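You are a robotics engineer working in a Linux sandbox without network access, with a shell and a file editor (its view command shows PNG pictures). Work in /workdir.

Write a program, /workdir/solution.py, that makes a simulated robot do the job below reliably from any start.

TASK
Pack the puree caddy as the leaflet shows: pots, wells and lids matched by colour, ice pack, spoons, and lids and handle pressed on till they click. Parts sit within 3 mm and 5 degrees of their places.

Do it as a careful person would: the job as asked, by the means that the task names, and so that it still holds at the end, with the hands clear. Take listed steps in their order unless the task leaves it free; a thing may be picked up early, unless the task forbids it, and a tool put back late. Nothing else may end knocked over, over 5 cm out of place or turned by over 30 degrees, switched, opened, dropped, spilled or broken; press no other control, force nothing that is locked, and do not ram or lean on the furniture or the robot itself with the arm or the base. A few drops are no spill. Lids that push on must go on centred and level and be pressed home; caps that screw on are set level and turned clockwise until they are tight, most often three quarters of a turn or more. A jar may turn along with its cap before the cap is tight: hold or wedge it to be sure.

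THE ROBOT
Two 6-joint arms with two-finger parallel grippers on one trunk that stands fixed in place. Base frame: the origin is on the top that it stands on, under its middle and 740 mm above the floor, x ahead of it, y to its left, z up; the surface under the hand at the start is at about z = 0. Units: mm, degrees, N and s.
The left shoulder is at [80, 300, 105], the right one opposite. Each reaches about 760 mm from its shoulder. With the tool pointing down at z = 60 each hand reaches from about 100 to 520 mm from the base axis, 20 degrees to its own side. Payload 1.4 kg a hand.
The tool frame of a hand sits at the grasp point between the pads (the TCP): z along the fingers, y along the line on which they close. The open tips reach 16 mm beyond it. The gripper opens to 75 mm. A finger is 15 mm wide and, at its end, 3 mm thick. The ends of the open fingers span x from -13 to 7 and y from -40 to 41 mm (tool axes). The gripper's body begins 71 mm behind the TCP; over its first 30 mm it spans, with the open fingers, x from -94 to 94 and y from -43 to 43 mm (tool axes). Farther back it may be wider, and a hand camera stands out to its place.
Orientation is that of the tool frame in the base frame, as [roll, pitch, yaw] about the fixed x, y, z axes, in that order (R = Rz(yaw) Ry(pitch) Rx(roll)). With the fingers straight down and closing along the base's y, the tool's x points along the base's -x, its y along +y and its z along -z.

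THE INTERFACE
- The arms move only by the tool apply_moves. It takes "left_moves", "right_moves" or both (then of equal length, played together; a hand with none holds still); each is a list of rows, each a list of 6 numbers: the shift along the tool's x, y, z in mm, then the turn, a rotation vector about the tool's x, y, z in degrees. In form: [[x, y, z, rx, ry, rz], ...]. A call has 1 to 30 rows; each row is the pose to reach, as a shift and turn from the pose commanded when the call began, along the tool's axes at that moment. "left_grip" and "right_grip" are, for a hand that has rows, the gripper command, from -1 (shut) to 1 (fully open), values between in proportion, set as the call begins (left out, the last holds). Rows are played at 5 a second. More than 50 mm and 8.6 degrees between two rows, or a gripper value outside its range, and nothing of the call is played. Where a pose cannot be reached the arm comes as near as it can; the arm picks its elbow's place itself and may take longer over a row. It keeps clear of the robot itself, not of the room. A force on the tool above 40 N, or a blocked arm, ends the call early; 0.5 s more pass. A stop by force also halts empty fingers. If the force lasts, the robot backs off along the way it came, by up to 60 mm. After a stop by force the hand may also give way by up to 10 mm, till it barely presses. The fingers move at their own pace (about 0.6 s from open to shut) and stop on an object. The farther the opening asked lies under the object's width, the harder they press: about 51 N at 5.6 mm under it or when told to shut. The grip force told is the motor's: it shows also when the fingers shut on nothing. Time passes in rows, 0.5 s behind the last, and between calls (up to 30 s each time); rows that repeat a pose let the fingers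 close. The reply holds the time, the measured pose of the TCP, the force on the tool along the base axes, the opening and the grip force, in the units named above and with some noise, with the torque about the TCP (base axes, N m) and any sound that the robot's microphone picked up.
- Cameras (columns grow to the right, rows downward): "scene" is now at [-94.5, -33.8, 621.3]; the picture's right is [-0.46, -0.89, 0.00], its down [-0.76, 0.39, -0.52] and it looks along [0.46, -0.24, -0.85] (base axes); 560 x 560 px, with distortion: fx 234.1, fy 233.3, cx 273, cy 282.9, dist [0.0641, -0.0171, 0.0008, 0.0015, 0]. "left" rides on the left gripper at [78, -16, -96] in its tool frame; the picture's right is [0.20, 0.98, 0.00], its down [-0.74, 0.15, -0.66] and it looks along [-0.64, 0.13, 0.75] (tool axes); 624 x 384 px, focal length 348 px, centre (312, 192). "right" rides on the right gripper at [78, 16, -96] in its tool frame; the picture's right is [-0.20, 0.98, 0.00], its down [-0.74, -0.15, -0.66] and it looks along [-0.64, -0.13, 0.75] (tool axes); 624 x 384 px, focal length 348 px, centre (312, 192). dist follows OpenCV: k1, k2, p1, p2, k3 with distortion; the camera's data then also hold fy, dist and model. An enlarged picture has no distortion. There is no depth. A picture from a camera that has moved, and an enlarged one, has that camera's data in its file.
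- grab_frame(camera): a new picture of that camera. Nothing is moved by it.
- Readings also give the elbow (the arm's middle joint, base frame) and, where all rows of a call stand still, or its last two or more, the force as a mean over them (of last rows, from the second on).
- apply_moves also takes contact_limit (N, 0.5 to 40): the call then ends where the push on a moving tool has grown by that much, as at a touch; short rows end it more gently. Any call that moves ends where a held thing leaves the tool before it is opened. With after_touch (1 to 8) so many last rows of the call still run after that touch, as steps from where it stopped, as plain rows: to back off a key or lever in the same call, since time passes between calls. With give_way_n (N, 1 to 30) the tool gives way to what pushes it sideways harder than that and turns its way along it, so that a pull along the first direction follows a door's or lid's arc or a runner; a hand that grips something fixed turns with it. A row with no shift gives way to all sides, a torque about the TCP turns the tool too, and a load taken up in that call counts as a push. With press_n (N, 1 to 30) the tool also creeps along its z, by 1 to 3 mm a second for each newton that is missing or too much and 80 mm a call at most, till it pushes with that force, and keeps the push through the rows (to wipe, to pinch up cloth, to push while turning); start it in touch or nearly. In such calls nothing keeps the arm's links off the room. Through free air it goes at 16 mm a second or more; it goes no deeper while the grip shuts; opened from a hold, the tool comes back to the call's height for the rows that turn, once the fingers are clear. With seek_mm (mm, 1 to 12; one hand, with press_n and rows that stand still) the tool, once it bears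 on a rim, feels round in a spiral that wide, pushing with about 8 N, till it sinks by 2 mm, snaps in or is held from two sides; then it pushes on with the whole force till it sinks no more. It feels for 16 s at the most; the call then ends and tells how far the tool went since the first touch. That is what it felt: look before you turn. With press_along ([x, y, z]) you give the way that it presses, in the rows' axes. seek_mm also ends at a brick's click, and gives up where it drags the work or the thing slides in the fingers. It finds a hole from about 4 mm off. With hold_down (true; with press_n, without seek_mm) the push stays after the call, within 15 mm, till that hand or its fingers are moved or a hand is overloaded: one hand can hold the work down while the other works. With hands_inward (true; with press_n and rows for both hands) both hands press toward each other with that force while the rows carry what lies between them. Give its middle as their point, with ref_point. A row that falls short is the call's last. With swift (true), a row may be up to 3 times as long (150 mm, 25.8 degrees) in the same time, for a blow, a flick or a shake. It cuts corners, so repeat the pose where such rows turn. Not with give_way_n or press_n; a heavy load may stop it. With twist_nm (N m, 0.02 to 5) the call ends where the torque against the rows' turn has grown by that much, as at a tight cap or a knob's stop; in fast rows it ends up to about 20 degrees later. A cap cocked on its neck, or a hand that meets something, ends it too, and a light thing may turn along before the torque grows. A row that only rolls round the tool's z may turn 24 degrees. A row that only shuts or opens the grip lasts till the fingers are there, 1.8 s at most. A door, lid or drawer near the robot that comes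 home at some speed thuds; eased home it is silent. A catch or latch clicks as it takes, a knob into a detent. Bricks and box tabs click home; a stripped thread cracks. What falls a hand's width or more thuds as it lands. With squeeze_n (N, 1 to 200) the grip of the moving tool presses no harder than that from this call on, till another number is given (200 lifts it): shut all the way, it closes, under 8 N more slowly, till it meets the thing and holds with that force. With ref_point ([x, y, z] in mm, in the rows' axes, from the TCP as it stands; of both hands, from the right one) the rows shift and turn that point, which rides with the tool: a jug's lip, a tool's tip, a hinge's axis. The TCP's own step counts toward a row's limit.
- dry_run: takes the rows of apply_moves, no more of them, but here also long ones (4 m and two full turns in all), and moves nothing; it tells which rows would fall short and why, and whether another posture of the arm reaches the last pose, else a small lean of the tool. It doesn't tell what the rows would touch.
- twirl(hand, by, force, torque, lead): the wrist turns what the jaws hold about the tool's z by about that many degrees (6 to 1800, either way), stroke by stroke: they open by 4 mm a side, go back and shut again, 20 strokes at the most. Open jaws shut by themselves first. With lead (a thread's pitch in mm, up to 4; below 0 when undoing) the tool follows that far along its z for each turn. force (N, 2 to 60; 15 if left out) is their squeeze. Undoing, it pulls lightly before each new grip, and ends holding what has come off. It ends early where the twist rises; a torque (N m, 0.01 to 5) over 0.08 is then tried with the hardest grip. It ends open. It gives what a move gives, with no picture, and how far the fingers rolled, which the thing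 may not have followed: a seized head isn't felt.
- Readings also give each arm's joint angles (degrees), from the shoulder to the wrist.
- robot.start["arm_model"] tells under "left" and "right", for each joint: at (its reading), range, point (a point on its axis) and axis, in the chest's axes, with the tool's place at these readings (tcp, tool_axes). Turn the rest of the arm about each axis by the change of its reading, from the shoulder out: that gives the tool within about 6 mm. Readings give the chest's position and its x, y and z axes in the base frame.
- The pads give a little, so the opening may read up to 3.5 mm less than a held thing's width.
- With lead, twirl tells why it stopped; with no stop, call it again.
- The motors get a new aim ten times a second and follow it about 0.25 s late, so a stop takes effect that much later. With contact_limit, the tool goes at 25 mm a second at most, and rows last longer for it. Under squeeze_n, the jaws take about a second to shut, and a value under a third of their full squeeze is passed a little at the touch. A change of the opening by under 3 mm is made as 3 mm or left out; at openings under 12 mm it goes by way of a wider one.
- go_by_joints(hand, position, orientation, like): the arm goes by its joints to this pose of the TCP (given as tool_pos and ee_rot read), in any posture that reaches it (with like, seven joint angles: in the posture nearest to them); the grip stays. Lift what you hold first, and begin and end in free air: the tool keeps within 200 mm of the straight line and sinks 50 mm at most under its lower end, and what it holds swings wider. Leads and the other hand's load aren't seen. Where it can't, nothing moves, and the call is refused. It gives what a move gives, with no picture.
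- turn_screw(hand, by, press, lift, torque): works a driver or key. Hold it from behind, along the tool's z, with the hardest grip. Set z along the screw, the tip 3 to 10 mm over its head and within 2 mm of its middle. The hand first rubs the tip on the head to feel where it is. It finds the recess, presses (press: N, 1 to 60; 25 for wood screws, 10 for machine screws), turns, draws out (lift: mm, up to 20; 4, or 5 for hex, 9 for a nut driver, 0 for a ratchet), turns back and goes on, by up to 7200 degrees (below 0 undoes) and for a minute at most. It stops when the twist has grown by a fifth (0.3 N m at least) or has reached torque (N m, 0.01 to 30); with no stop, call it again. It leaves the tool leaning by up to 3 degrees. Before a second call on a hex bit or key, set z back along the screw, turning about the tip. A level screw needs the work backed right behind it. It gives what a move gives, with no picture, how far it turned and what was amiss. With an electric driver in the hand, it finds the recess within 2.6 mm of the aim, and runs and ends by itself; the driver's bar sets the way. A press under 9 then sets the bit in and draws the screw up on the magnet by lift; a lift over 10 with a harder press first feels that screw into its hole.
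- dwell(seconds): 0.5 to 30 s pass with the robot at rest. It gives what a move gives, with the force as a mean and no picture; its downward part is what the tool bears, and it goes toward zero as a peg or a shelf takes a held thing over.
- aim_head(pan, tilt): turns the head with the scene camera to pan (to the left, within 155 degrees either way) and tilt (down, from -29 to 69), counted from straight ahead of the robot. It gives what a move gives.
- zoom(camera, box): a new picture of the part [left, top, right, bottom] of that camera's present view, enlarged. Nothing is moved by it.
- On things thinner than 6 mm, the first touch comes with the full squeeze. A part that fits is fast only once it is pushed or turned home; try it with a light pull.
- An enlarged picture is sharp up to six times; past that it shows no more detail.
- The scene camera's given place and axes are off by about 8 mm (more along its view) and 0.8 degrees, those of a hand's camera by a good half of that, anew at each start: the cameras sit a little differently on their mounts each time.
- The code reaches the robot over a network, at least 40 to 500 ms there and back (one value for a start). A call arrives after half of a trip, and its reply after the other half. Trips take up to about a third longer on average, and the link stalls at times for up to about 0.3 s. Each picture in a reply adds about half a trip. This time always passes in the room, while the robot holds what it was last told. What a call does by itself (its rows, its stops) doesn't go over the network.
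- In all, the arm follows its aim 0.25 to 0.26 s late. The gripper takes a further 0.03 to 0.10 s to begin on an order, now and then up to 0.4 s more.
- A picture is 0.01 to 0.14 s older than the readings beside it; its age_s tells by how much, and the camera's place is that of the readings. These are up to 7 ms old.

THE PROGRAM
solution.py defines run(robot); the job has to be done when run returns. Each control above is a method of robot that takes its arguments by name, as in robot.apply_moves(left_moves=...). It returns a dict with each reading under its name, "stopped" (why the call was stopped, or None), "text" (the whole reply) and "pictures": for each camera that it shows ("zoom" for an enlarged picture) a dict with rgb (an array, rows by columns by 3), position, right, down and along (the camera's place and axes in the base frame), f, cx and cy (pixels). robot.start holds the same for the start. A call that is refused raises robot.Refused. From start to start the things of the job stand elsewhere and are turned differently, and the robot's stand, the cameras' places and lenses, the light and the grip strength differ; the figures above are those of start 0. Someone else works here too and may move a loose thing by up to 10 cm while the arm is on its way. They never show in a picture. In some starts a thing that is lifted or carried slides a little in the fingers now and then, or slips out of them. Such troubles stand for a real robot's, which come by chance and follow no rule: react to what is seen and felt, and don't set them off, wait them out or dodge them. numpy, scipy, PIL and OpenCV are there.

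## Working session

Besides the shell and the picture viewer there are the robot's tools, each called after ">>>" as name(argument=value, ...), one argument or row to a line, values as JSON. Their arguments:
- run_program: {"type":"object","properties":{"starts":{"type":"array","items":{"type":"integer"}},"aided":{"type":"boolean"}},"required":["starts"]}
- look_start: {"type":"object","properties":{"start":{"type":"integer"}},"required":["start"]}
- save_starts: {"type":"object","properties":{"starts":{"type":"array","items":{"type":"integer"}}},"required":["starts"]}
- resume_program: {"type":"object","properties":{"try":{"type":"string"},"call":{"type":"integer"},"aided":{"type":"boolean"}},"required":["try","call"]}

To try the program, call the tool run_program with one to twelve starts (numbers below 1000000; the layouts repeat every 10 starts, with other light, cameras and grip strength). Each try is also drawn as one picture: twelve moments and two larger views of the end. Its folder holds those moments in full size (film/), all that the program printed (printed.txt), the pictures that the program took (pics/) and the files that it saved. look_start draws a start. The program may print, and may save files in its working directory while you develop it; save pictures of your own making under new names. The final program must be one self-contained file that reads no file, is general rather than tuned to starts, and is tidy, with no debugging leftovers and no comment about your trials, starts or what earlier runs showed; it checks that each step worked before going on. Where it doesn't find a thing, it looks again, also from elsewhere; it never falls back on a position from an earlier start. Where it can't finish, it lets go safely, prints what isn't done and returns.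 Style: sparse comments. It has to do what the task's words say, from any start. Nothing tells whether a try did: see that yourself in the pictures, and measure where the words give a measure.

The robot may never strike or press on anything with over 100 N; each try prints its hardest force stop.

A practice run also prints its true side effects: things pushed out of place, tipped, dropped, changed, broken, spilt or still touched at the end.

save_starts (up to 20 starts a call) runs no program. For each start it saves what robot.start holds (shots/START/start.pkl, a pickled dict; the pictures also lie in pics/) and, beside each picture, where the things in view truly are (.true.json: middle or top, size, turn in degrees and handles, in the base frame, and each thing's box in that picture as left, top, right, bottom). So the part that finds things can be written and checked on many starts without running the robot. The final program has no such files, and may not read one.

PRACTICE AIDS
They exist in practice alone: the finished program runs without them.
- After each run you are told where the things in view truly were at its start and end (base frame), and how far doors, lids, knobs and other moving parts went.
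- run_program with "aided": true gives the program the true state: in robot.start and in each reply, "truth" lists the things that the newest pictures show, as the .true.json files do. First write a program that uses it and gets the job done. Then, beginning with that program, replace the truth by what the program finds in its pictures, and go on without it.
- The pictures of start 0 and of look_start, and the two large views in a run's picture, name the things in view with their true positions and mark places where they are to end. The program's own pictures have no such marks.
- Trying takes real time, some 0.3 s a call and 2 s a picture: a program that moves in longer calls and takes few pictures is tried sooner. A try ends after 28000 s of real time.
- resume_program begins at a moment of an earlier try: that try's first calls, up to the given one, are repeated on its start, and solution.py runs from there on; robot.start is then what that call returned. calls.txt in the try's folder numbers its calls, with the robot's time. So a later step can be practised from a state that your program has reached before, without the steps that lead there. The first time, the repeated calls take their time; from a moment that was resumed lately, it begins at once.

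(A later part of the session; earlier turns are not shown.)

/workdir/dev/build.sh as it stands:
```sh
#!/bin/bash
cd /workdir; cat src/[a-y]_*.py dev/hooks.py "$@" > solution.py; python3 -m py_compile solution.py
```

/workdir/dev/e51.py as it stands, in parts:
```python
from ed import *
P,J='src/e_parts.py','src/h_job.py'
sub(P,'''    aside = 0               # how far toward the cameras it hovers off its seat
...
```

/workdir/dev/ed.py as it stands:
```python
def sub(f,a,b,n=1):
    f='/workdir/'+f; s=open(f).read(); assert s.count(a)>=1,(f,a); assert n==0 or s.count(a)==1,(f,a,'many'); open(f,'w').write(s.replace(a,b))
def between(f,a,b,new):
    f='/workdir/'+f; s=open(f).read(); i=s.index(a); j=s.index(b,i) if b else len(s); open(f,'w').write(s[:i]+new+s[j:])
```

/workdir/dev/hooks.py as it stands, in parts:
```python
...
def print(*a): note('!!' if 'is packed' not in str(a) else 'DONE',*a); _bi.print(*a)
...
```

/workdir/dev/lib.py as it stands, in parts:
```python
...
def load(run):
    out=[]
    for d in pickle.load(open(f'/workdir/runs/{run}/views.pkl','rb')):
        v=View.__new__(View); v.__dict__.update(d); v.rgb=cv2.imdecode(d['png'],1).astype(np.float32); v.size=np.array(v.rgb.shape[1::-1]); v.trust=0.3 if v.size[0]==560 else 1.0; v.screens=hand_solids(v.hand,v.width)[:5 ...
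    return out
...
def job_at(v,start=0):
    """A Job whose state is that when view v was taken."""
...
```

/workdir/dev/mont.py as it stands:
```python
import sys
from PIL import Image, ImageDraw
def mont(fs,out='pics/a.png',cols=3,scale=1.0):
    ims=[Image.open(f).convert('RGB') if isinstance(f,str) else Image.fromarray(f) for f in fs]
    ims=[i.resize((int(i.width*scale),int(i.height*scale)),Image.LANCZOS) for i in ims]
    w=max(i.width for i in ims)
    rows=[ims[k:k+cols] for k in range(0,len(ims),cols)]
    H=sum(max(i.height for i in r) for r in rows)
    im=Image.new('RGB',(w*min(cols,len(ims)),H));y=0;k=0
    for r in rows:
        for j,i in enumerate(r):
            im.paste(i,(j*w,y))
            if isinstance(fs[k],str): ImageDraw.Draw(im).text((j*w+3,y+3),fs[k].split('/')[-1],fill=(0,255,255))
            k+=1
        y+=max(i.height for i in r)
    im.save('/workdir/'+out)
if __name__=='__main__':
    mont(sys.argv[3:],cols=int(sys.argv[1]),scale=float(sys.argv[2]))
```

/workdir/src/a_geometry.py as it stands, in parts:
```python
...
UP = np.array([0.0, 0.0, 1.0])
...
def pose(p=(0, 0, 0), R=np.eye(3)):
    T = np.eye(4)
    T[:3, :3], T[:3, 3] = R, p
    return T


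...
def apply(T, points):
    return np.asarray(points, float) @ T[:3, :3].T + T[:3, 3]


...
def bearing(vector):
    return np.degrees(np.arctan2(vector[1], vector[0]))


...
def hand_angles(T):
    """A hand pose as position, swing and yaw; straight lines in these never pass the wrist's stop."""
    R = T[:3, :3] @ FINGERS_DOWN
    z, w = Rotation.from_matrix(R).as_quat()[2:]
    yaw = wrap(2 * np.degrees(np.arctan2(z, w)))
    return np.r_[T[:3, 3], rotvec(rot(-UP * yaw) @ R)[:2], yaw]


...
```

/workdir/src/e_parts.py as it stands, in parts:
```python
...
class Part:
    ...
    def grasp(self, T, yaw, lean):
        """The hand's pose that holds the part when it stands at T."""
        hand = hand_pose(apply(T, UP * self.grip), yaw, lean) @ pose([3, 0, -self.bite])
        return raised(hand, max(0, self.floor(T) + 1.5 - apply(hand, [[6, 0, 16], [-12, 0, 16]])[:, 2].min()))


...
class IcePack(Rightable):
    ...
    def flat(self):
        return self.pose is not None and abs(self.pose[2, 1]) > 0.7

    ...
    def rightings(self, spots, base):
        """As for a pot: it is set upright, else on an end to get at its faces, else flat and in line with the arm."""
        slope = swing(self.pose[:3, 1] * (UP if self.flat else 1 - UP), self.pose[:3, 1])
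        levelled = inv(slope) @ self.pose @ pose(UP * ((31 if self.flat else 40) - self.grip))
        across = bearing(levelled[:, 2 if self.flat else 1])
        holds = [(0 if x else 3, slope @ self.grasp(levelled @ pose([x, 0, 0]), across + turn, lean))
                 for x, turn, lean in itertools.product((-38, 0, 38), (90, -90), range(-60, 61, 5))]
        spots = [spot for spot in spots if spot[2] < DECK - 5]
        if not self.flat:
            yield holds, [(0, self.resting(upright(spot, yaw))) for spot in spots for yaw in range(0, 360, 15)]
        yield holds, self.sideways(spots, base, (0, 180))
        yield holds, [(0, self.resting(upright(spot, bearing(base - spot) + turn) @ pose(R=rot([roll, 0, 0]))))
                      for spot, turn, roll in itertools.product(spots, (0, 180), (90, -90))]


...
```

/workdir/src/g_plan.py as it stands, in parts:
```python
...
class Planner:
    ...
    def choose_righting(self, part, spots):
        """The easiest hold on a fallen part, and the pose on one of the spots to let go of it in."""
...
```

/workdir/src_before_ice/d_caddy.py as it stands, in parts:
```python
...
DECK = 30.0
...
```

>>> run_program(
  starts=[2,30,33,38,34,105],
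)

```text
start 2: the program ran to its end; ended at 789 s after 479 calls; force stops 0; side effects: none; picture: runs/051_start2/film.png
truly, at the start (base frame, mm): puree caddy middle [288.0, -231.0, 15.0], turned -93.0 degrees; carrot puree pot middle [324.0, 58.0, 39.0], turned -115.0 degrees; pea puree pot middle [239.0, -38.0, 39.0], turned -95.0 degrees; plum puree pot middle [324.0, -38.0, 39.0], turned -75.0 degrees; banana puree pot middle [239.0, 58.0, 39.0], turned -55.0 degrees; ice pack middle [424.0, 10.0, 35.0], turned -90.0 degrees; feeding spoon middle [399.0, -448.0, 71.0], turned -95.0 degrees; feeding spoon middle [392.0, -528.0, 71.0], turned -95.0 degrees; orange pot lid middle [237.0, -522.0, 15.0], turned -95.0 degrees; green pot lid middle [330.0, -434.0, 15.0], turned -95.0 degrees; purple pot lid middle [245.0, -427.0, 15.0], turned -95.0 degrees; yellow pot lid middle [321.0, -530.0, 15.0], turned -95.0 degrees; caddy handle middle [437.0, -492.0, 70.0], turned -95.0 degrees; right caddy parts board middle [326.0, -482.0, 17.0], turned -95.0 degrees; small laundry bin middle [305.0, -735.0, 38.0], turned -90.0 degrees; orange t-shirt middle [317.0, -742.0, 33.0], its own corners (two of the hem, then the upper outer ends) [[262.0, -773.0, 6.0], [273.0, -707.0, 6.0], [298.0, -658.0, 8.0], [345.0, -766.0, 5.0]], the middle of its top edge [317.0, -680.0, 31.0], 21% lying open
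truly, at the end (base frame, mm): puree caddy middle [288.0, -231.0, 15.0], turned -93.0 degrees; pea puree pot middle [336.0, -275.0, 31.0], turned -93.0 degrees; plum puree pot middle [240.0, -186.0, 31.0], turned -92.0 degrees; banana puree pot middle [237.0, -271.0, 31.0], turned -92.0 degrees; ice pack middle [291.0, -200.0, 56.0], turned -102.0 degrees; feeding spoon middle [399.0, -448.0, 71.0], turned -95.0 degrees; feeding spoon middle [392.0, -528.0, 71.0], turned -95.0 degrees; orange pot lid middle [341.0, -191.0, 55.0], turned -34.0 degrees; green pot lid middle [336.0, -275.0, 55.0], turned -95.0 degrees; purple pot lid middle [240.0, -186.0, 55.0], turned -34.0 degrees; yellow pot lid middle [237.0, -271.0, 55.0], turned -115.0 degrees; caddy handle middle [437.0, -492.0, 70.0], turned -95.0 degrees; right caddy parts board middle [326.0, -482.0, 17.0], turned -95.0 degrees; small laundry bin middle [305.0, -735.0, 38.0], turned -90.0 degrees; orange t-shirt middle [317.0, -742.0, 33.0], its own corners (two of the hem, then the upper outer ends) [[262.0, -773.0, 6.0], [273.0, -707.0, 6.0], [298.0, -658.0, 8.0], [345.0, -766.0, 5.0]], the middle of its top edge [317.0, -680.0, 31.0], 21% lying open; left caddy parts board middle [324.0, 10.0, 7.0], turned -90.0 degrees
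Trying again: dropped for the test.
Trying again: there is no room to stand the ice pack up.
Trying again: there is no room to stand the ice pack up.
Trying again: there is no room to stand the ice pack up.
Trying again: there is no room to stand the ice pack up.
Trying again: there is no room to stand the ice pack up.
Trying again: there is no room to stand the ice pack up.

start 30: the program ran to its end; ended at 729 s after 468 calls; force stops 0; side effects: none; picture: runs/051_start30/film.png
truly, at the start (base frame, mm): puree caddy middle [284.0, -241.0, 15.0], turned -91.0 degrees; carrot puree pot middle [318.0, 69.0, 39.0], turned -112.0 degrees; pea puree pot middle [238.0, -32.0, 39.0], turned -92.0 degrees; plum puree pot middle [323.0, -27.0, 39.0], turned -72.0 degrees; banana puree pot middle [233.0, 64.0, 39.0], turned -52.0 degrees; ice pack middle [420.0, 26.0, 35.0], turned -87.0 degrees; feeding spoon middle [395.0, -440.0, 71.0], turned -90.0 degrees; feeding spoon middle [395.0, -520.0, 71.0], turned -90.0 degrees; orange pot lid middle [240.0, -528.0, 15.0], turned -90.0 degrees; green pot lid middle [325.0, -432.0, 15.0], turned -90.0 degrees; purple pot lid middle [240.0, -432.0, 15.0], turned -90.0 degrees; yellow pot lid middle [325.0, -528.0, 15.0], turned -90.0 degrees; caddy handle middle [437.0, -480.0, 70.0], turned -90.0 degrees; right caddy parts board middle [325.0, -480.0, 17.0], turned -90.0 degrees; small laundry bin middle [305.0, -735.0, 38.0], turned -90.0 degrees; orange t-shirt middle [317.0, -742.0, 33.0], its own corners (two of the hem, then the upper outer ends) [[262.0, -773.0, 6.0], [273.0, -707.0, 6.0], [298.0, -658.0, 8.0], [345.0, -766.0, 5.0]], the middle of its top edge [317.0, -680.0, 31.0],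 21% lying open
truly, at the end (base frame, mm): puree caddy middle [284.0, -241.0, 15.0], turned -91.0 degrees; carrot puree pot middle [335.0, -202.0, 31.0], turned -89.0 degrees; pea puree pot middle [332.0, -284.0, 31.0], turned -91.0 degrees; plum puree pot middle [234.0, -199.0, 31.0], turned -92.0 degrees; banana puree pot middle [233.0, -282.0, 31.0], turned -90.0 degrees; ice pack middle [284.0, -177.0, 56.0], turned -96.0 degrees; feeding spoon middle [395.0, -440.0, 71.0], turned -90.0 degrees; feeding spoon middle [395.0, -520.0, 71.0], turned -90.0 degrees; orange pot lid middle [335.0, -202.0, 55.0], turned -47.0 degrees; green pot lid middle [332.0, -284.0, 55.0], turned -89.0 degrees; purple pot lid middle [234.0, -199.0, 55.0], turned -9.0 degrees; yellow pot lid middle [233.0, -282.0, 55.0], turned -110.0 degrees; caddy handle middle [437.0, -480.0, 70.0], turned -90.0 degrees; right caddy parts board middle [325.0, -480.0, 17.0], turned -90.0 degrees; small laundry bin middle [305.0, -735.0, 38.0], turned -90.0 degrees; orange t-shirt middle [317.0, -742.0, 33.0], its own corners (two of the hem, then the upper outer ends) [[262.0, -773.0, 6.0], [273.0, -707.0, 6.0], [298.0, -658.0, 8.0], [345.0, -766.0, 5.0]], the middle of its top edge [317.0, -680.0, 31.0], 21% lying open
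Trying again: dropped for the test.
Trying again: there is no room to stand the ice pack up.
Trying again: there is no room to stand the ice pack up.
Trying again: there is no room to stand the ice pack up.
Trying again: there is no room to stand the ice pack up.
Trying again: there is no room to stand the ice pack up.
Trying again: there is no room to stand the ice pack up.

start 33: the program ran to its end; ended at 899 s after 552 calls; force stops 0; side effects: none; picture: runs/051_start33/film.png
truly, at the start (base frame, mm): puree caddy middle [266.0, -226.0, 15.0], turned -88.0 degrees; carrot puree pot middle [330.0, 77.0, 39.0], turned -110.0 degrees; pea puree pot middle [253.0, -26.0, 39.0], turned -90.0 degrees; plum puree pot middle [338.0, -19.0, 39.0], turned -70.0 degrees; banana puree pot middle [245.0, 70.0, 39.0], turned -50.0 degrees; ice pack middle [434.0, 37.0, 35.0], turned -85.0 degrees; feeding spoon middle [375.0, -442.0, 71.0], turned -87.0 degrees; feeding spoon middle [379.0, -522.0, 71.0], turned -87.0 degrees; orange pot lid middle [225.0, -539.0, 15.0], turned -87.0 degrees; green pot lid middle [304.0, -438.0, 15.0], turned -87.0 degrees; purple pot lid middle [220.0, -443.0, 15.0], turned -87.0 degrees; yellow pot lid middle [310.0, -534.0, 15.0], turned -87.0 degrees; caddy handle middle [419.0, -480.0, 70.0], turned -87.0 degrees; right caddy parts board middle [307.0, -486.0, 17.0], turned -87.0 degrees; small laundry bin middle [305.0, -735.0, 38.0], turned -90.0 degrees; orange t-shirt middle [317.0, -742.0, 33.0], its own corners (two of the hem, then the upper outer ends) [[262.0, -773.0, 6.0], [273.0, -707.0, 6.0], [298.0, -658.0, 8.0], [345.0, -766.0, 5.0]], the middle of its top edge [317.0, -680.0, 31.0],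 21% lying open
truly, at the end (base frame, mm): puree caddy middle [266.0, -226.0, 15.0], turned -88.0 degrees; carrot puree pot middle [315.0, -183.0, 31.0], turned -88.0 degrees; pea puree pot middle [317.0, -266.0, 31.0], turned -89.0 degrees; plum puree pot middle [216.0, -185.0, 31.0], turned -90.0 degrees; banana puree pot middle [217.0, -269.0, 31.0], turned -88.0 degrees; ice pack middle [267.0, -226.0, 37.0], turned -89.0 degrees; feeding spoon middle [375.0, -442.0, 71.0], turned -87.0 degrees; feeding spoon middle [379.0, -522.0, 71.0], turned -87.0 degrees; orange pot lid middle [315.0, -183.0, 55.0], turned -27.0 degrees; green pot lid middle [317.0, -266.0, 55.0], turned -87.0 degrees; purple pot lid middle [216.0, -185.0, 55.0], turned -27.0 degrees; yellow pot lid middle [217.0, -269.0, 55.0], turned -107.0 degrees; caddy handle middle [419.0, -480.0, 70.0], turned -87.0 degrees; right caddy parts board middle [307.0, -486.0, 17.0], turned -87.0 degrees; small laundry bin middle [305.0, -735.0, 38.0], turned -90.0 degrees; orange t-shirt middle [317.0, -742.0, 33.0], its own corners (two of the hem, then the upper outer ends) [[262.0, -773.0, 6.0], [273.0, -707.0, 6.0], [298.0, -658.0, 8.0], [345.0, -766.0, 5.0]], the middle of its top edge [317.0, -680.0, 31.0], 21% lying open
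Trying again: dropped for the test.

start 38: the program ran to its end; ended at 904 s after 490 calls; force stops 0; side effects: none; picture: runs/051_start38/film.png
truly, at the start (base frame, mm): puree caddy middle [288.0, -237.0, 15.0], turned -95.0 degrees; carrot puree pot middle [331.0, 65.0, 39.0], turned -121.0 degrees; pea puree pot middle [237.0, -22.0, 39.0], turned -101.0 degrees; plum puree pot middle [321.0, -31.0, 39.0], turned -81.0 degrees; banana puree pot middle [246.0, 73.0, 39.0], turned -61.0 degrees; ice pack middle [426.0, 7.0, 35.0], turned -96.0 degrees; feeding spoon middle [395.0, -440.0, 71.0], turned -90.0 degrees; feeding spoon middle [395.0, -520.0, 71.0], turned -90.0 degrees; orange pot lid middle [240.0, -528.0, 15.0], turned -90.0 degrees; green pot lid middle [325.0, -432.0, 15.0], turned -90.0 degrees; purple pot lid middle [240.0, -432.0, 15.0], turned -90.0 degrees; yellow pot lid middle [325.0, -528.0, 15.0], turned -90.0 degrees; caddy handle middle [437.0, -480.0, 70.0], turned -90.0 degrees; right caddy parts board middle [325.0, -480.0, 17.0], turned -90.0 degrees; small laundry bin middle [305.0, -735.0, 38.0], turned -90.0 degrees; orange t-shirt middle [317.0, -742.0, 33.0], its own corners (two of the hem, then the upper outer ends) [[262.0, -773.0, 6.0], [273.0, -707.0, 6.0], [298.0, -658.0, 8.0], [345.0, -766.0, 5.0]], the middle of its top edge [317.0, -680.0, 31.0], 21% lying open
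truly, at the end (base frame, mm): puree caddy middle [289.0, -237.0, 15.0], turned -95.0 degrees; carrot puree pot middle [341.0, -200.0, 31.0], turned -94.0 degrees; plum puree pot middle [241.0, -191.0, 31.0], turned -95.0 degrees; banana puree pot middle [236.0, -275.0, 31.0], turned -94.0 degrees; ice pack middle [294.0, -235.0, 57.0], turned -94.0 degrees; feeding spoon middle [395.0, -440.0, 71.0], turned -90.0 degrees; feeding spoon middle [395.0, -520.0, 71.0], turned -90.0 degrees; orange pot lid middle [341.0, -200.0, 55.0], turned -71.0 degrees; green pot lid middle [336.0, -283.0, 55.0], turned -71.0 degrees; purple pot lid middle [241.0, -191.0, 55.0], turned -30.0 degrees; yellow pot lid middle [236.0, -275.0, 55.0], turned -109.0 degrees; caddy handle middle [437.0, -480.0, 70.0], turned -90.0 degrees; right caddy parts board middle [325.0, -480.0, 17.0], turned -90.0 degrees; small laundry bin middle [305.0, -735.0, 38.0], turned -90.0 degrees; orange t-shirt middle [317.0, -742.0, 33.0], its own corners (two of the hem, then the upper outer ends) [[262.0, -773.0, 6.0], [273.0, -707.0, 6.0], [298.0, -658.0, 8.0], [345.0, -766.0, 5.0]], the middle of its top edge [317.0, -680.0, 31.0], 21% lying open; left caddy parts board middle [326.0, 17.0, 7.0], turned -96.0 degrees
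Trying again: dropped for the test.
Trying again: there is no room to stand the ice pack up.
Trying again: there is no room to stand the ice pack up.
Trying again: there is no room to stand the ice pack up.
Trying again: there is no room to stand the ice pack up.
Trying again: there is no room to stand the ice pack up.
Trying again: there is no room to stand the ice pack up.

start 34: the program ran to its end; ended at 823 s after 612 calls; force stops 0; side effects: none; picture: runs/051_start34/film.png
truly, at the start (base frame, mm): puree caddy middle [262.0, -242.0, 15.0], turned -89.0 degrees; carrot puree pot middle [315.0, 65.0, 39.0], turned -109.0 degrees; pea puree pot middle [240.0, -39.0, 39.0], turned -89.0 degrees; plum puree pot middle [325.0, -31.0, 39.0], turned -69.0 degrees; banana puree pot middle [230.0, 56.0, 39.0], turned -49.0 degrees; ice pack middle [419.0, 27.0, 35.0], turned -84.0 degrees; feeding spoon middle [392.0, -442.0, 71.0], turned -89.0 degrees; feeding spoon middle [393.0, -522.0, 71.0], turned -89.0 degrees; orange pot lid middle [238.0, -532.0, 15.0], turned -89.0 degrees; green pot lid middle [322.0, -435.0, 15.0], turned -89.0 degrees; purple pot lid middle [237.0, -436.0, 15.0], turned -89.0 degrees; yellow pot lid middle [323.0, -531.0, 15.0], turned -89.0 degrees; caddy handle middle [435.0, -481.0, 70.0], turned -89.0 degrees; right caddy parts board middle [323.0, -483.0, 17.0], turned -89.0 degrees; small laundry bin middle [305.0, -735.0, 38.0], turned -90.0 degrees; orange t-shirt middle [317.0, -742.0, 33.0], its own corners (two of the hem, then the upper outer ends) [[262.0, -773.0, 6.0], [273.0, -707.0, 6.0], [298.0, -658.0, 8.0], [345.0, -766.0, 5.0]], the middle of its top edge [317.0, -680.0, 31.0],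 21% lying open
truly, at the end (base frame, mm): puree caddy middle [262.0, -242.0, 15.0], turned -89.0 degrees; carrot puree pot middle [311.0, -199.0, 31.0], turned -89.0 degrees; pea puree pot middle [312.0, -284.0, 31.0], turned -90.0 degrees; plum puree pot middle [211.0, -201.0, 31.0], turned -90.0 degrees; banana puree pot middle [212.0, -284.0, 31.0], turned -89.0 degrees; ice pack middle [262.0, -243.0, 37.0], turned 91.0 degrees; feeding spoon middle [392.0, -442.0, 71.0], turned -89.0 degrees; feeding spoon middle [393.0, -522.0, 71.0], turned -89.0 degrees; orange pot lid middle [311.0, -199.0, 55.0], turned -69.0 degrees; green pot lid middle [312.0, -284.0, 55.0], turned -89.0 degrees; purple pot lid middle [211.0, -201.0, 55.0], turned -8.0 degrees; yellow pot lid middle [212.0, -284.0, 55.0], turned -109.0 degrees; caddy handle middle [435.0, -481.0, 70.0], turned -89.0 degrees; right caddy parts board middle [323.0, -483.0, 17.0], turned -89.0 degrees; small laundry bin middle [305.0, -735.0, 38.0], turned -90.0 degrees; orange t-shirt middle [317.0, -742.0, 33.0], its own corners (two of the hem, then the upper outer ends) [[262.0, -773.0, 6.0], [273.0, -707.0, 6.0], [298.0, -658.0, 8.0], [345.0, -766.0, 5.0]], the middle of its top edge [317.0, -680.0, 31.0], 21% lying open
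Trying again: dropped for the test.

start 105: the program ran to its end; ended at 937 s after 664 calls; force stops 0; side effects: none; picture: runs/051_start105/film.png
truly, at the start (base frame, mm): puree caddy middle [284.0, -240.0, 15.0], turned -93.0 degrees; carrot puree pot middle [329.0, 63.0, 39.0], turned -112.0 degrees; pea puree pot middle [249.0, -37.0, 39.0], turned -92.0 degrees; plum puree pot middle [333.0, -33.0, 39.0], turned -72.0 degrees; banana puree pot middle [244.0, 59.0, 39.0], turned -52.0 degrees; ice pack middle [431.0, 20.0, 35.0], turned -87.0 degrees; feeding spoon middle [397.0, -448.0, 71.0], turned -89.0 degrees; feeding spoon middle [398.0, -528.0, 71.0], turned -89.0 degrees; orange pot lid middle [244.0, -539.0, 15.0], turned -89.0 degrees; green pot lid middle [327.0, -442.0, 15.0], turned -89.0 degrees; purple pot lid middle [242.0, -443.0, 15.0], turned -89.0 degrees; yellow pot lid middle [329.0, -537.0, 15.0], turned -89.0 degrees; caddy handle middle [440.0, -487.0, 70.0], turned -89.0 degrees; right caddy parts board middle [328.0, -490.0, 17.0], turned -89.0 degrees; small laundry bin middle [305.0, -735.0, 38.0], turned -90.0 degrees; orange t-shirt middle [317.0, -742.0, 33.0], its own corners (two of the hem, then the upper outer ends) [[262.0, -773.0, 6.0], [273.0, -707.0, 6.0], [298.0, -658.0, 8.0], [345.0, -766.0, 5.0]], the middle of its top edge [317.0, -680.0, 31.0], 21% lying open
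truly, at the end (base frame, mm): puree caddy middle [284.0, -241.0, 15.0], turned -93.0 degrees; carrot puree pot middle [335.0, -200.0, 31.0], turned -93.0 degrees; pea puree pot middle [332.0, -285.0, 31.0], turned -93.0 degrees; plum puree pot middle [235.0, -197.0, 31.0], turned -94.0 degrees; banana puree pot middle [232.0, -281.0, 31.0], turned -94.0 degrees; ice pack middle [284.0, -240.0, 37.0], turned -92.0 degrees; feeding spoon middle [397.0, -448.0, 71.0], turned -89.0 degrees; feeding spoon middle [399.0, -528.0, 71.0], turned -89.0 degrees; orange pot lid middle [335.0, -200.0, 55.0], turned -68.0 degrees; green pot lid middle [332.0, -285.0, 55.0], turned -89.0 degrees; purple pot lid middle [235.0, -197.0, 55.0], turned -9.0 degrees; yellow pot lid middle [232.0, -281.0, 55.0], turned -103.0 degrees; caddy handle middle [440.0, -487.0, 70.0], turned -89.0 degrees; right caddy parts board middle [328.0, -489.0, 17.0], turned -89.0 degrees; small laundry bin middle [305.0, -735.0, 38.0], turned -90.0 degrees; orange t-shirt middle [317.0, -742.0, 33.0], its own corners (two of the hem, then the upper outer ends) [[262.0, -773.0, 6.0], [273.0, -707.0, 6.0], [298.0, -658.0, 8.0], [345.0, -766.0, 5.0]], the middle of its top edge [317.0, -680.0, 31.0], 21% lying open
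Trying again: the carrot pot slipped out of the fingers.
Trying again: dropped for the test.
Trying again: the ice pack slipped out of the fingers.
```

```bash
cd /workdir/dev; PYTHONPATH=. python3 - <<'E'
from ed import *
sub('src/e_parts.py','abs(self.pose[2, 1]) > 0.7','abs(self.pose[2, 1]) > 0.87')
between('src/e_parts.py','''        levelled = inv(slope) @ self.pose @ pose(UP''','''        spots = [spot for spot in spots if spot[2] < DECK - 5]
''','''        levelled = inv(slope) @ self.pose
        across = bearing(levelled[:, 2 if self.flat else 1])
        points = itertools.product(range(-42, 43, 14), (31,) if self.flat else (40, 50, 58))
        holds = [(3 - abs(x) / 14 + max(0, z - 40) / 6,
                  slope @ self.grasp(levelled @ pose([x, 0, z - self.grip]), across + turn, lean))
                 for (x, z), turn, lean in itertools.product(points, (90, -90), range(-60, 61, 5))]
''')
E
cat > t_33.py <<'E'
from lib import *
import time
sp=[np.array(x) for x in ([338,72,14],[247,-18,14],[332,-24,14],[254,78,14])]
for run in ('051_start2','051_start30','051_start38','050_start33','049_start6'):
    vs=load(run); v=[x for x in vs if x.tag=='look_round'][-1]
    j=job_at(v,3); s=j.sight; p=j.P['ice pack']; p.sunk=0;j.arm.meets_body=lambda T: False
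    print(run,apply(p.pose,p.flank.middle),p.pose[2,:3]); t=time.time()
    for _ in range(4):
        try: hand,rest=j.plan.choose_righting(p,sp)
        except Trouble as e: print(e); break
        print('  ',round(time.time()-t),hand_angles(hand).round(),(inv(p.pose)@hand)[:3,3].round(),hand_angles(rest@inv(p.pose)@hand).round(),rest[2,:3].round(1)); p.pose=rest
        if not p.fallen: break
E
python3 t_33.py
```

```text
051_start2 [ 282.36 -202.75   56.53] [ 0.01 -0.76  0.65]
there is no room to stand the ice pack up
051_start30 [ 278.03 -179.8    56.8 ] [0.   0.76 0.65]
   1 [ 273. -140.   65.  -49.    0.   84.] [-39.  -0.  43.] [300.  82.  57.   0.  -0. 165.] [0. 0. 1.]
051_start38 [ 311.32 -237.85   56.56] [-0.02 -0.68  0.74]
there is no room to stand the ice pack up
050_start33 [457.07 -34.82  22.87] [ 0.01  1.   -0.02]
   4 [442.   0.  32.  -1. -19. 112.] [-38.   9.  31.] [271. 112.  33.   0. -20.  63.] [0. 1. 0.]
   6 [233.  37.  33.   0. -25.  63.] [46.  9. 31.] [324. -20. 115.   0.  65. 150.] [1. 0. 0.]
   10 [325. -36. 111.   0. -45.  60.] [42.  0. 44.] [349.  31.  58.  -0.  45. -75.] [0. 0. 1.]
049_start6 [401.31 -87.96  22.2 ] [-0.2  -0.98 -0.01]
   3 [407. -53.  39.   1. -22.  81.] [-39.  -9.  31.] [272. 112.  32.  -0. -10.  63.] [ 0. -1.  0.]
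   5 [233.  37.  33.  -0. -25.  63.] [46. -9. 31.] [260.  71. 115.  -0.  65. -50.] [1. 0. 0.]
   8 [244.  69. 111.   0. -45.  40.] [42. -0. 44.] [359.  36.  58.  -0.  45. -60.] [0. 0. 1.]
```

```bash
cd /workdir; awk 'length>120{print FILENAME": "FNR}' src/*.py; dev/build.sh dev/drop2.py
```

```text
(no output)
```

>>> run_program(
  starts=[0,1,5,7,8,9],
)

```text
start 0: the program ran to its end; ended at 1144 s after 752 calls; force stops 0; side effects: none; picture: runs/052_start0/film.png
truly, at the start (base frame, mm): puree caddy middle [284.0, -241.0, 15.0], turned -91.0 degrees; carrot puree pot middle [318.0, 69.0, 39.0], turned -112.0 degrees; pea puree pot middle [238.0, -32.0, 39.0], turned -92.0 degrees; plum puree pot middle [323.0, -27.0, 39.0], turned -72.0 degrees; banana puree pot middle [233.0, 64.0, 39.0], turned -52.0 degrees; ice pack middle [420.0, 26.0, 35.0], turned -87.0 degrees; feeding spoon middle [395.0, -440.0, 71.0], turned -90.0 degrees; feeding spoon middle [395.0, -520.0, 71.0], turned -90.0 degrees; orange pot lid middle [240.0, -528.0, 15.0], turned -90.0 degrees; green pot lid middle [325.0, -432.0, 15.0], turned -90.0 degrees; purple pot lid middle [240.0, -432.0, 15.0], turned -90.0 degrees; yellow pot lid middle [325.0, -528.0, 15.0], turned -90.0 degrees; caddy handle middle [437.0, -480.0, 70.0], turned -90.0 degrees; right caddy parts board middle [325.0, -480.0, 17.0], turned -90.0 degrees; small laundry bin middle [305.0, -735.0, 38.0], turned -90.0 degrees; orange t-shirt middle [317.0, -742.0, 33.0], its own corners (two of the hem, then the upper outer ends) [[262.0, -773.0, 6.0], [273.0, -707.0, 6.0], [298.0, -658.0, 8.0], [345.0, -766.0, 5.0]], the middle of its top edge [317.0, -680.0, 31.0], 21% lying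 open
truly, at the end (base frame, mm): puree caddy middle [284.0, -241.0, 15.0], turned -91.0 degrees; carrot puree pot middle [335.0, -202.0, 31.0], turned -91.0 degrees; pea puree pot middle [331.0, -284.0, 31.0], turned -91.0 degrees; plum puree pot middle [234.0, -198.0, 31.0], turned -93.0 degrees; banana puree pot middle [232.0, -282.0, 31.0], turned -91.0 degrees; ice pack middle [420.0, 26.0, 35.0], turned -87.0 degrees; feeding spoon middle [395.0, -440.0, 71.0], turned -90.0 degrees; feeding spoon middle [395.0, -520.0, 71.0], turned -90.0 degrees; orange pot lid middle [240.0, -528.0, 15.0], turned -90.0 degrees; green pot lid middle [325.0, -432.0, 15.0], turned -90.0 degrees; purple pot lid middle [240.0, -432.0, 15.0], turned -90.0 degrees; yellow pot lid middle [325.0, -528.0, 15.0], turned -90.0 degrees; right caddy parts board middle [325.0, -480.0, 17.0], turned -90.0 degrees; left caddy parts board middle [321.0, 21.0, 7.0], turned -87.0 degrees; puree caddy leaflet middle [586.0, -312.0, 133.0], turned -90.0 degrees
Trying again: dropped for the test.
Trying again: dropped for the test.
Trying again: the plum pot slipped out of the fingers.
Trying again: dropped for the test.
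Trying again: there is no free way for the hand.

start 1: the program ran to its end; ended at 758 s after 552 calls; force stops 0; side effects: none; picture: runs/052_start1/film.png
truly, at the start (base frame, mm): puree caddy middle [279.0, -237.0, 15.0], turned -95.0 degrees; carrot puree pot middle [330.0, 59.0, 39.0], turned -112.0 degrees; pea puree pot middle [250.0, -41.0, 39.0], turned -92.0 degrees; plum puree pot middle [335.0, -37.0, 39.0], turned -72.0 degrees; banana puree pot middle [245.0, 55.0, 39.0], turned -52.0 degrees; ice pack middle [432.0, 16.0, 35.0], turned -87.0 degrees; feeding spoon middle [395.0, -440.0, 71.0], turned -90.0 degrees; feeding spoon middle [395.0, -520.0, 71.0], turned -90.0 degrees; orange pot lid middle [240.0, -528.0, 15.0], turned -90.0 degrees; green pot lid middle [325.0, -432.0, 15.0], turned -90.0 degrees; purple pot lid middle [240.0, -432.0, 15.0], turned -90.0 degrees; yellow pot lid middle [325.0, -528.0, 15.0], turned -90.0 degrees; caddy handle middle [437.0, -480.0, 70.0], turned -90.0 degrees; right caddy parts board middle [325.0, -480.0, 17.0], turned -90.0 degrees; small laundry bin middle [305.0, -735.0, 38.0], turned -90.0 degrees; orange t-shirt middle [317.0, -742.0, 33.0], its own corners (two of the hem, then the upper outer ends) [[262.0, -773.0, 6.0], [273.0, -707.0, 6.0], [298.0, -658.0, 8.0], [345.0, -766.0, 5.0]], the middle of its top edge [317.0, -680.0, 31.0], 21% lying open
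truly, at the end (base frame, mm): puree caddy middle [279.0, -238.0, 15.0], turned -95.0 degrees; carrot puree pot middle [331.0, -200.0, 31.0], turned -95.0 degrees; pea puree pot middle [324.0, -284.0, 31.0], turned -99.0 degrees; plum puree pot middle [232.0, -191.0, 31.0], turned -95.0 degrees; banana puree pot middle [225.0, -275.0, 31.0], turned -96.0 degrees; ice pack middle [432.0, 16.0, 35.0], turned -87.0 degrees; feeding spoon middle [395.0, -440.0, 71.0], turned -90.0 degrees; feeding spoon middle [395.0, -520.0, 71.0], turned -90.0 degrees; orange pot lid middle [240.0, -528.0, 15.0], turned -90.0 degrees; green pot lid middle [325.0, -432.0, 15.0], turned -90.0 degrees; purple pot lid middle [240.0, -432.0, 15.0], turned -90.0 degrees; yellow pot lid middle [325.0, -528.0, 15.0], turned -90.0 degrees; caddy handle middle [437.0, -480.0, 70.0], turned -90.0 degrees; right caddy parts board middle [325.0, -480.0, 17.0], turned -90.0 degrees; left caddy parts board middle [332.0, 11.0, 7.0], turned -87.0 degrees; puree caddy leaflet middle [587.0, -229.0, 133.0], turned -90.0 degrees
Trying again: dropped for the test.
Trying again: the carrot pot slipped out of the fingers.
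Trying again: dropped for the test.
Trying again: dropped for the test.
Trying again: dropped for the test.

start 5: the program ran to its end; ended at 1013 s after 609 calls; force stops 0; side effects: none; picture: runs/052_start5/film.png
truly, at the start (base frame, mm): puree caddy middle [284.0, -240.0, 15.0], turned -93.0 degrees; carrot puree pot middle [329.0, 63.0, 39.0], turned -112.0 degrees; pea puree pot middle [249.0, -37.0, 39.0], turned -92.0 degrees; plum puree pot middle [333.0, -33.0, 39.0], turned -72.0 degrees; banana puree pot middle [244.0, 59.0, 39.0], turned -52.0 degrees; ice pack middle [431.0, 20.0, 35.0], turned -87.0 degrees; feeding spoon middle [397.0, -448.0, 71.0], turned -89.0 degrees; feeding spoon middle [398.0, -528.0, 71.0], turned -89.0 degrees; orange pot lid middle [244.0, -539.0, 15.0], turned -89.0 degrees; green pot lid middle [327.0, -442.0, 15.0], turned -89.0 degrees; purple pot lid middle [242.0, -443.0, 15.0], turned -89.0 degrees; yellow pot lid middle [329.0, -537.0, 15.0], turned -89.0 degrees; caddy handle middle [440.0, -487.0, 70.0], turned -89.0 degrees; right caddy parts board middle [328.0, -490.0, 17.0], turned -89.0 degrees; small laundry bin middle [305.0, -735.0, 38.0], turned -90.0 degrees; orange t-shirt middle [317.0, -742.0, 33.0], its own corners (two of the hem, then the upper outer ends) [[262.0, -773.0, 6.0], [273.0, -707.0, 6.0], [298.0, -658.0, 8.0], [345.0, -766.0, 5.0]], the middle of its top edge [317.0, -680.0, 31.0], 21% lying open
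truly, at the end (base frame, mm): puree caddy middle [335.0, -251.0, 15.0], turned -93.0 degrees; carrot puree pot middle [387.0, -213.0, 31.0], turned -94.0 degrees; pea puree pot middle [381.0, -295.0, 31.0], turned -92.0 degrees; plum puree pot middle [286.0, -208.0, 31.0], turned -92.0 degrees; banana puree pot middle [281.0, -291.0, 31.0], turned -93.0 degrees; ice pack middle [431.0, 20.0, 35.0], turned -87.0 degrees; feeding spoon middle [397.0, -448.0, 71.0], turned -89.0 degrees; feeding spoon middle [398.0, -528.0, 71.0], turned -89.0 degrees; green pot lid middle [327.0, -442.0, 15.0], turned -89.0 degrees; purple pot lid middle [242.0, -443.0, 15.0], turned -89.0 degrees; yellow pot lid middle [329.0, -537.0, 15.0], turned -89.0 degrees; caddy handle middle [440.0, -487.0, 70.0], turned -89.0 degrees; right caddy parts board middle [328.0, -490.0, 17.0], turned -89.0 degrees; left caddy parts board middle [331.0, 16.0, 7.0], turned -87.0 degrees; puree caddy leaflet middle [594.0, -135.0, 133.0], turned -90.0 degrees
Trying again: dropped for the test.
Trying again: dropped for the test.
Trying again: dropped for the test.
Trying again: dropped for the test.

start 7: the program ran to its end; ended at 687 s after 404 calls; force stops 0; side effects: none; picture: runs/052_start7/film.png
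truly, at the start (base frame, mm): puree caddy middle [290.0, -225.0, 15.0], turned -96.0 degrees; carrot puree pot middle [330.0, 66.0, 39.0], turned -116.0 degrees; pea puree pot middle [244.0, -29.0, 39.0], turned -96.0 degrees; plum puree pot middle [329.0, -30.0, 39.0], turned -76.0 degrees; banana puree pot middle [245.0, 67.0, 39.0], turned -56.0 degrees; ice pack middle [429.0, 16.0, 35.0], turned -91.0 degrees; feeding spoon middle [376.0, -431.0, 71.0], turned -89.0 degrees; feeding spoon middle [378.0, -511.0, 71.0], turned -89.0 degrees; orange pot lid middle [223.0, -522.0, 15.0], turned -89.0 degrees; green pot lid middle [306.0, -425.0, 15.0], turned -89.0 degrees; purple pot lid middle [221.0, -426.0, 15.0], turned -89.0 degrees; yellow pot lid middle [308.0, -521.0, 15.0], turned -89.0 degrees; caddy handle middle [419.0, -471.0, 70.0], turned -89.0 degrees; right caddy parts board middle [307.0, -473.0, 17.0], turned -89.0 degrees; small laundry bin middle [305.0, -735.0, 38.0], turned -90.0 degrees; orange t-shirt middle [317.0, -742.0, 33.0], its own corners (two of the hem, then the upper outer ends) [[262.0, -773.0, 6.0], [273.0, -707.0, 6.0], [298.0, -658.0, 8.0], [345.0, -766.0, 5.0]], the middle of its top edge [317.0, -680.0, 31.0], 21% lying open
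truly, at the end (base frame, mm): puree caddy middle [290.0, -226.0, 15.0], turned -96.0 degrees; carrot puree pot middle [344.0, -189.0, 31.0], turned -96.0 degrees; pea puree pot middle [336.0, -273.0, 31.0], turned -95.0 degrees; plum puree pot middle [245.0, -179.0, 31.0], turned -95.0 degrees; banana puree pot middle [236.0, -263.0, 31.0], turned -95.0 degrees; ice pack middle [429.0, 16.0, 35.0], turned -91.0 degrees; feeding spoon middle [376.0, -431.0, 71.0], turned -89.0 degrees; feeding spoon middle [378.0, -511.0, 71.0], turned -89.0 degrees; orange pot lid middle [223.0, -522.0, 15.0], turned -89.0 degrees; green pot lid middle [306.0, -425.0, 15.0], turned -89.0 degrees; purple pot lid middle [221.0, -426.0, 15.0], turned -89.0 degrees; yellow pot lid middle [308.0, -521.0, 15.0], turned -89.0 degrees; caddy handle middle [419.0, -471.0, 70.0], turned -89.0 degrees; right caddy parts board middle [307.0, -473.0, 17.0], turned -89.0 degrees; left caddy parts board middle [329.0, 18.0, 7.0], turned -91.0 degrees; puree caddy leaflet middle [610.0, -200.0, 133.0], turned -86.0 degrees
Trying again: dropped for the test.
Trying again: dropped for the test.
Trying again: dropped for the test.
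Trying again: dropped for the test.

start 8: the program ran to its end; ended at 826 s after 614 calls; force stops 0; side effects: none; picture: runs/052_start8/film.png
truly, at the start (base frame, mm): puree caddy middle [288.0, -237.0, 15.0], turned -95.0 degrees; carrot puree pot middle [331.0, 65.0, 39.0], turned -121.0 degrees; pea puree pot middle [237.0, -22.0, 39.0], turned -101.0 degrees; plum puree pot middle [321.0, -31.0, 39.0], turned -81.0 degrees; banana puree pot middle [246.0, 73.0, 39.0], turned -61.0 degrees; ice pack middle [426.0, 7.0, 35.0], turned -96.0 degrees; feeding spoon middle [395.0, -440.0, 71.0], turned -90.0 degrees; feeding spoon middle [395.0, -520.0, 71.0], turned -90.0 degrees; orange pot lid middle [240.0, -528.0, 15.0], turned -90.0 degrees; green pot lid middle [325.0, -432.0, 15.0], turned -90.0 degrees; purple pot lid middle [240.0, -432.0, 15.0], turned -90.0 degrees; yellow pot lid middle [325.0, -528.0, 15.0], turned -90.0 degrees; caddy handle middle [437.0, -480.0, 70.0], turned -90.0 degrees; right caddy parts board middle [325.0, -480.0, 17.0], turned -90.0 degrees; small laundry bin middle [305.0, -735.0, 38.0], turned -90.0 degrees; orange t-shirt middle [317.0, -742.0, 33.0], its own corners (two of the hem, then the upper outer ends) [[262.0, -773.0, 6.0], [273.0, -707.0, 6.0], [298.0, -658.0, 8.0], [345.0, -766.0, 5.0]], the middle of its top edge [317.0, -680.0, 31.0], 21% lying open
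truly, at the end (base frame, mm): puree caddy middle [288.0, -237.0, 15.0], turned -95.0 degrees; carrot puree pot middle [343.0, -199.0, 31.0], turned -95.0 degrees; pea puree pot middle [333.0, -284.0, 31.0], turned -94.0 degrees; plum puree pot middle [241.0, -192.0, 31.0], turned -96.0 degrees; banana puree pot middle [235.0, -276.0, 31.0], turned -95.0 degrees; ice pack middle [426.0, 7.0, 35.0], turned -96.0 degrees; feeding spoon middle [395.0, -440.0, 71.0], turned -90.0 degrees; feeding spoon middle [395.0, -520.0, 71.0], turned -90.0 degrees; orange pot lid middle [240.0, -528.0, 15.0], turned -90.0 degrees; green pot lid middle [325.0, -432.0, 15.0], turned -90.0 degrees; purple pot lid middle [240.0, -432.0, 15.0], turned -90.0 degrees; yellow pot lid middle [325.0, -528.0, 15.0], turned -90.0 degrees; caddy handle middle [437.0, -480.0, 70.0], turned -90.0 degrees; right caddy parts board middle [325.0, -480.0, 17.0], turned -90.0 degrees; left caddy parts board middle [326.0, 17.0, 7.0], turned -96.0 degrees; puree caddy leaflet middle [576.0, -329.0, 133.0], turned -88.0 degrees
Trying again: the carrot pot slipped out of the fingers.
Trying again: dropped for the test.
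Trying again: dropped for the test.
Trying again: dropped for the test.

start 9: the program ran to its end; ended at 1212 s after 684 calls; force stops 0; side effects: none; picture: runs/052_start9/film.png
truly, at the start (base frame, mm): puree caddy middle [281.0, -231.0, 15.0], turned -87.0 degrees; carrot puree pot middle [332.0, 70.0, 39.0], turned -115.0 degrees; pea puree pot middle [247.0, -26.0, 39.0], turned -95.0 degrees; plum puree pot middle [332.0, -26.0, 39.0], turned -75.0 degrees; banana puree pot middle [247.0, 70.0, 39.0], turned -55.0 degrees; ice pack middle [432.0, 22.0, 35.0], turned -90.0 degrees; feeding spoon middle [382.0, -442.0, 71.0], turned -87.0 degrees; feeding spoon middle [386.0, -522.0, 71.0], turned -87.0 degrees; orange pot lid middle [232.0, -538.0, 15.0], turned -87.0 degrees; green pot lid middle [312.0, -438.0, 15.0], turned -87.0 degrees; purple pot lid middle [227.0, -442.0, 15.0], turned -87.0 degrees; yellow pot lid middle [317.0, -533.0, 15.0], turned -87.0 degrees; caddy handle middle [426.0, -479.0, 70.0], turned -87.0 degrees; right caddy parts board middle [314.0, -485.0, 17.0], turned -87.0 degrees; small laundry bin middle [305.0, -735.0, 38.0], turned -90.0 degrees; orange t-shirt middle [317.0, -742.0, 33.0], its own corners (two of the hem, then the upper outer ends) [[262.0, -773.0, 6.0], [273.0, -707.0, 6.0], [298.0, -658.0, 8.0], [345.0, -766.0, 5.0]], the middle of its top edge [317.0, -680.0, 31.0], 21% lying open
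truly, at the end (base frame, mm): puree caddy middle [281.0, -231.0, 15.0], turned -87.0 degrees; carrot puree pot middle [328.0, -189.0, 31.0], turned -87.0 degrees; pea puree pot middle [332.0, -272.0, 31.0], turned -88.0 degrees; plum puree pot middle [229.0, -192.0, 31.0], turned -86.0 degrees; banana puree pot middle [231.0, -275.0, 31.0], turned -86.0 degrees; ice pack middle [432.0, 22.0, 35.0], turned -90.0 degrees; feeding spoon middle [382.0, -442.0, 71.0], turned -87.0 degrees; orange pot lid middle [232.0, -538.0, 15.0], turned -87.0 degrees; green pot lid middle [312.0, -438.0, 15.0], turned -87.0 degrees; purple pot lid middle [227.0, -442.0, 15.0], turned -87.0 degrees; yellow pot lid middle [317.0, -533.0, 15.0], turned -87.0 degrees; right caddy parts board middle [314.0, -485.0, 17.0], turned -87.0 degrees; left caddy parts board middle [332.0, 22.0, 7.0], turned -90.0 degrees; puree caddy leaflet middle [601.0, -250.0, 133.0], turned -95.0 degrees
Trying again: dropped for the test.
Trying again: there is no room to stand the carrot pot up.
Trying again: there is no room to stand the carrot pot up.
Trying again: there is no room to stand the carrot pot up.
Trying again: there is no room to stand the carrot pot up.
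Trying again: there is no room to stand the carrot pot up.
Trying again: dropped for the test.
Trying again: dropped for the test.
Trying again: dropped for the test.
```

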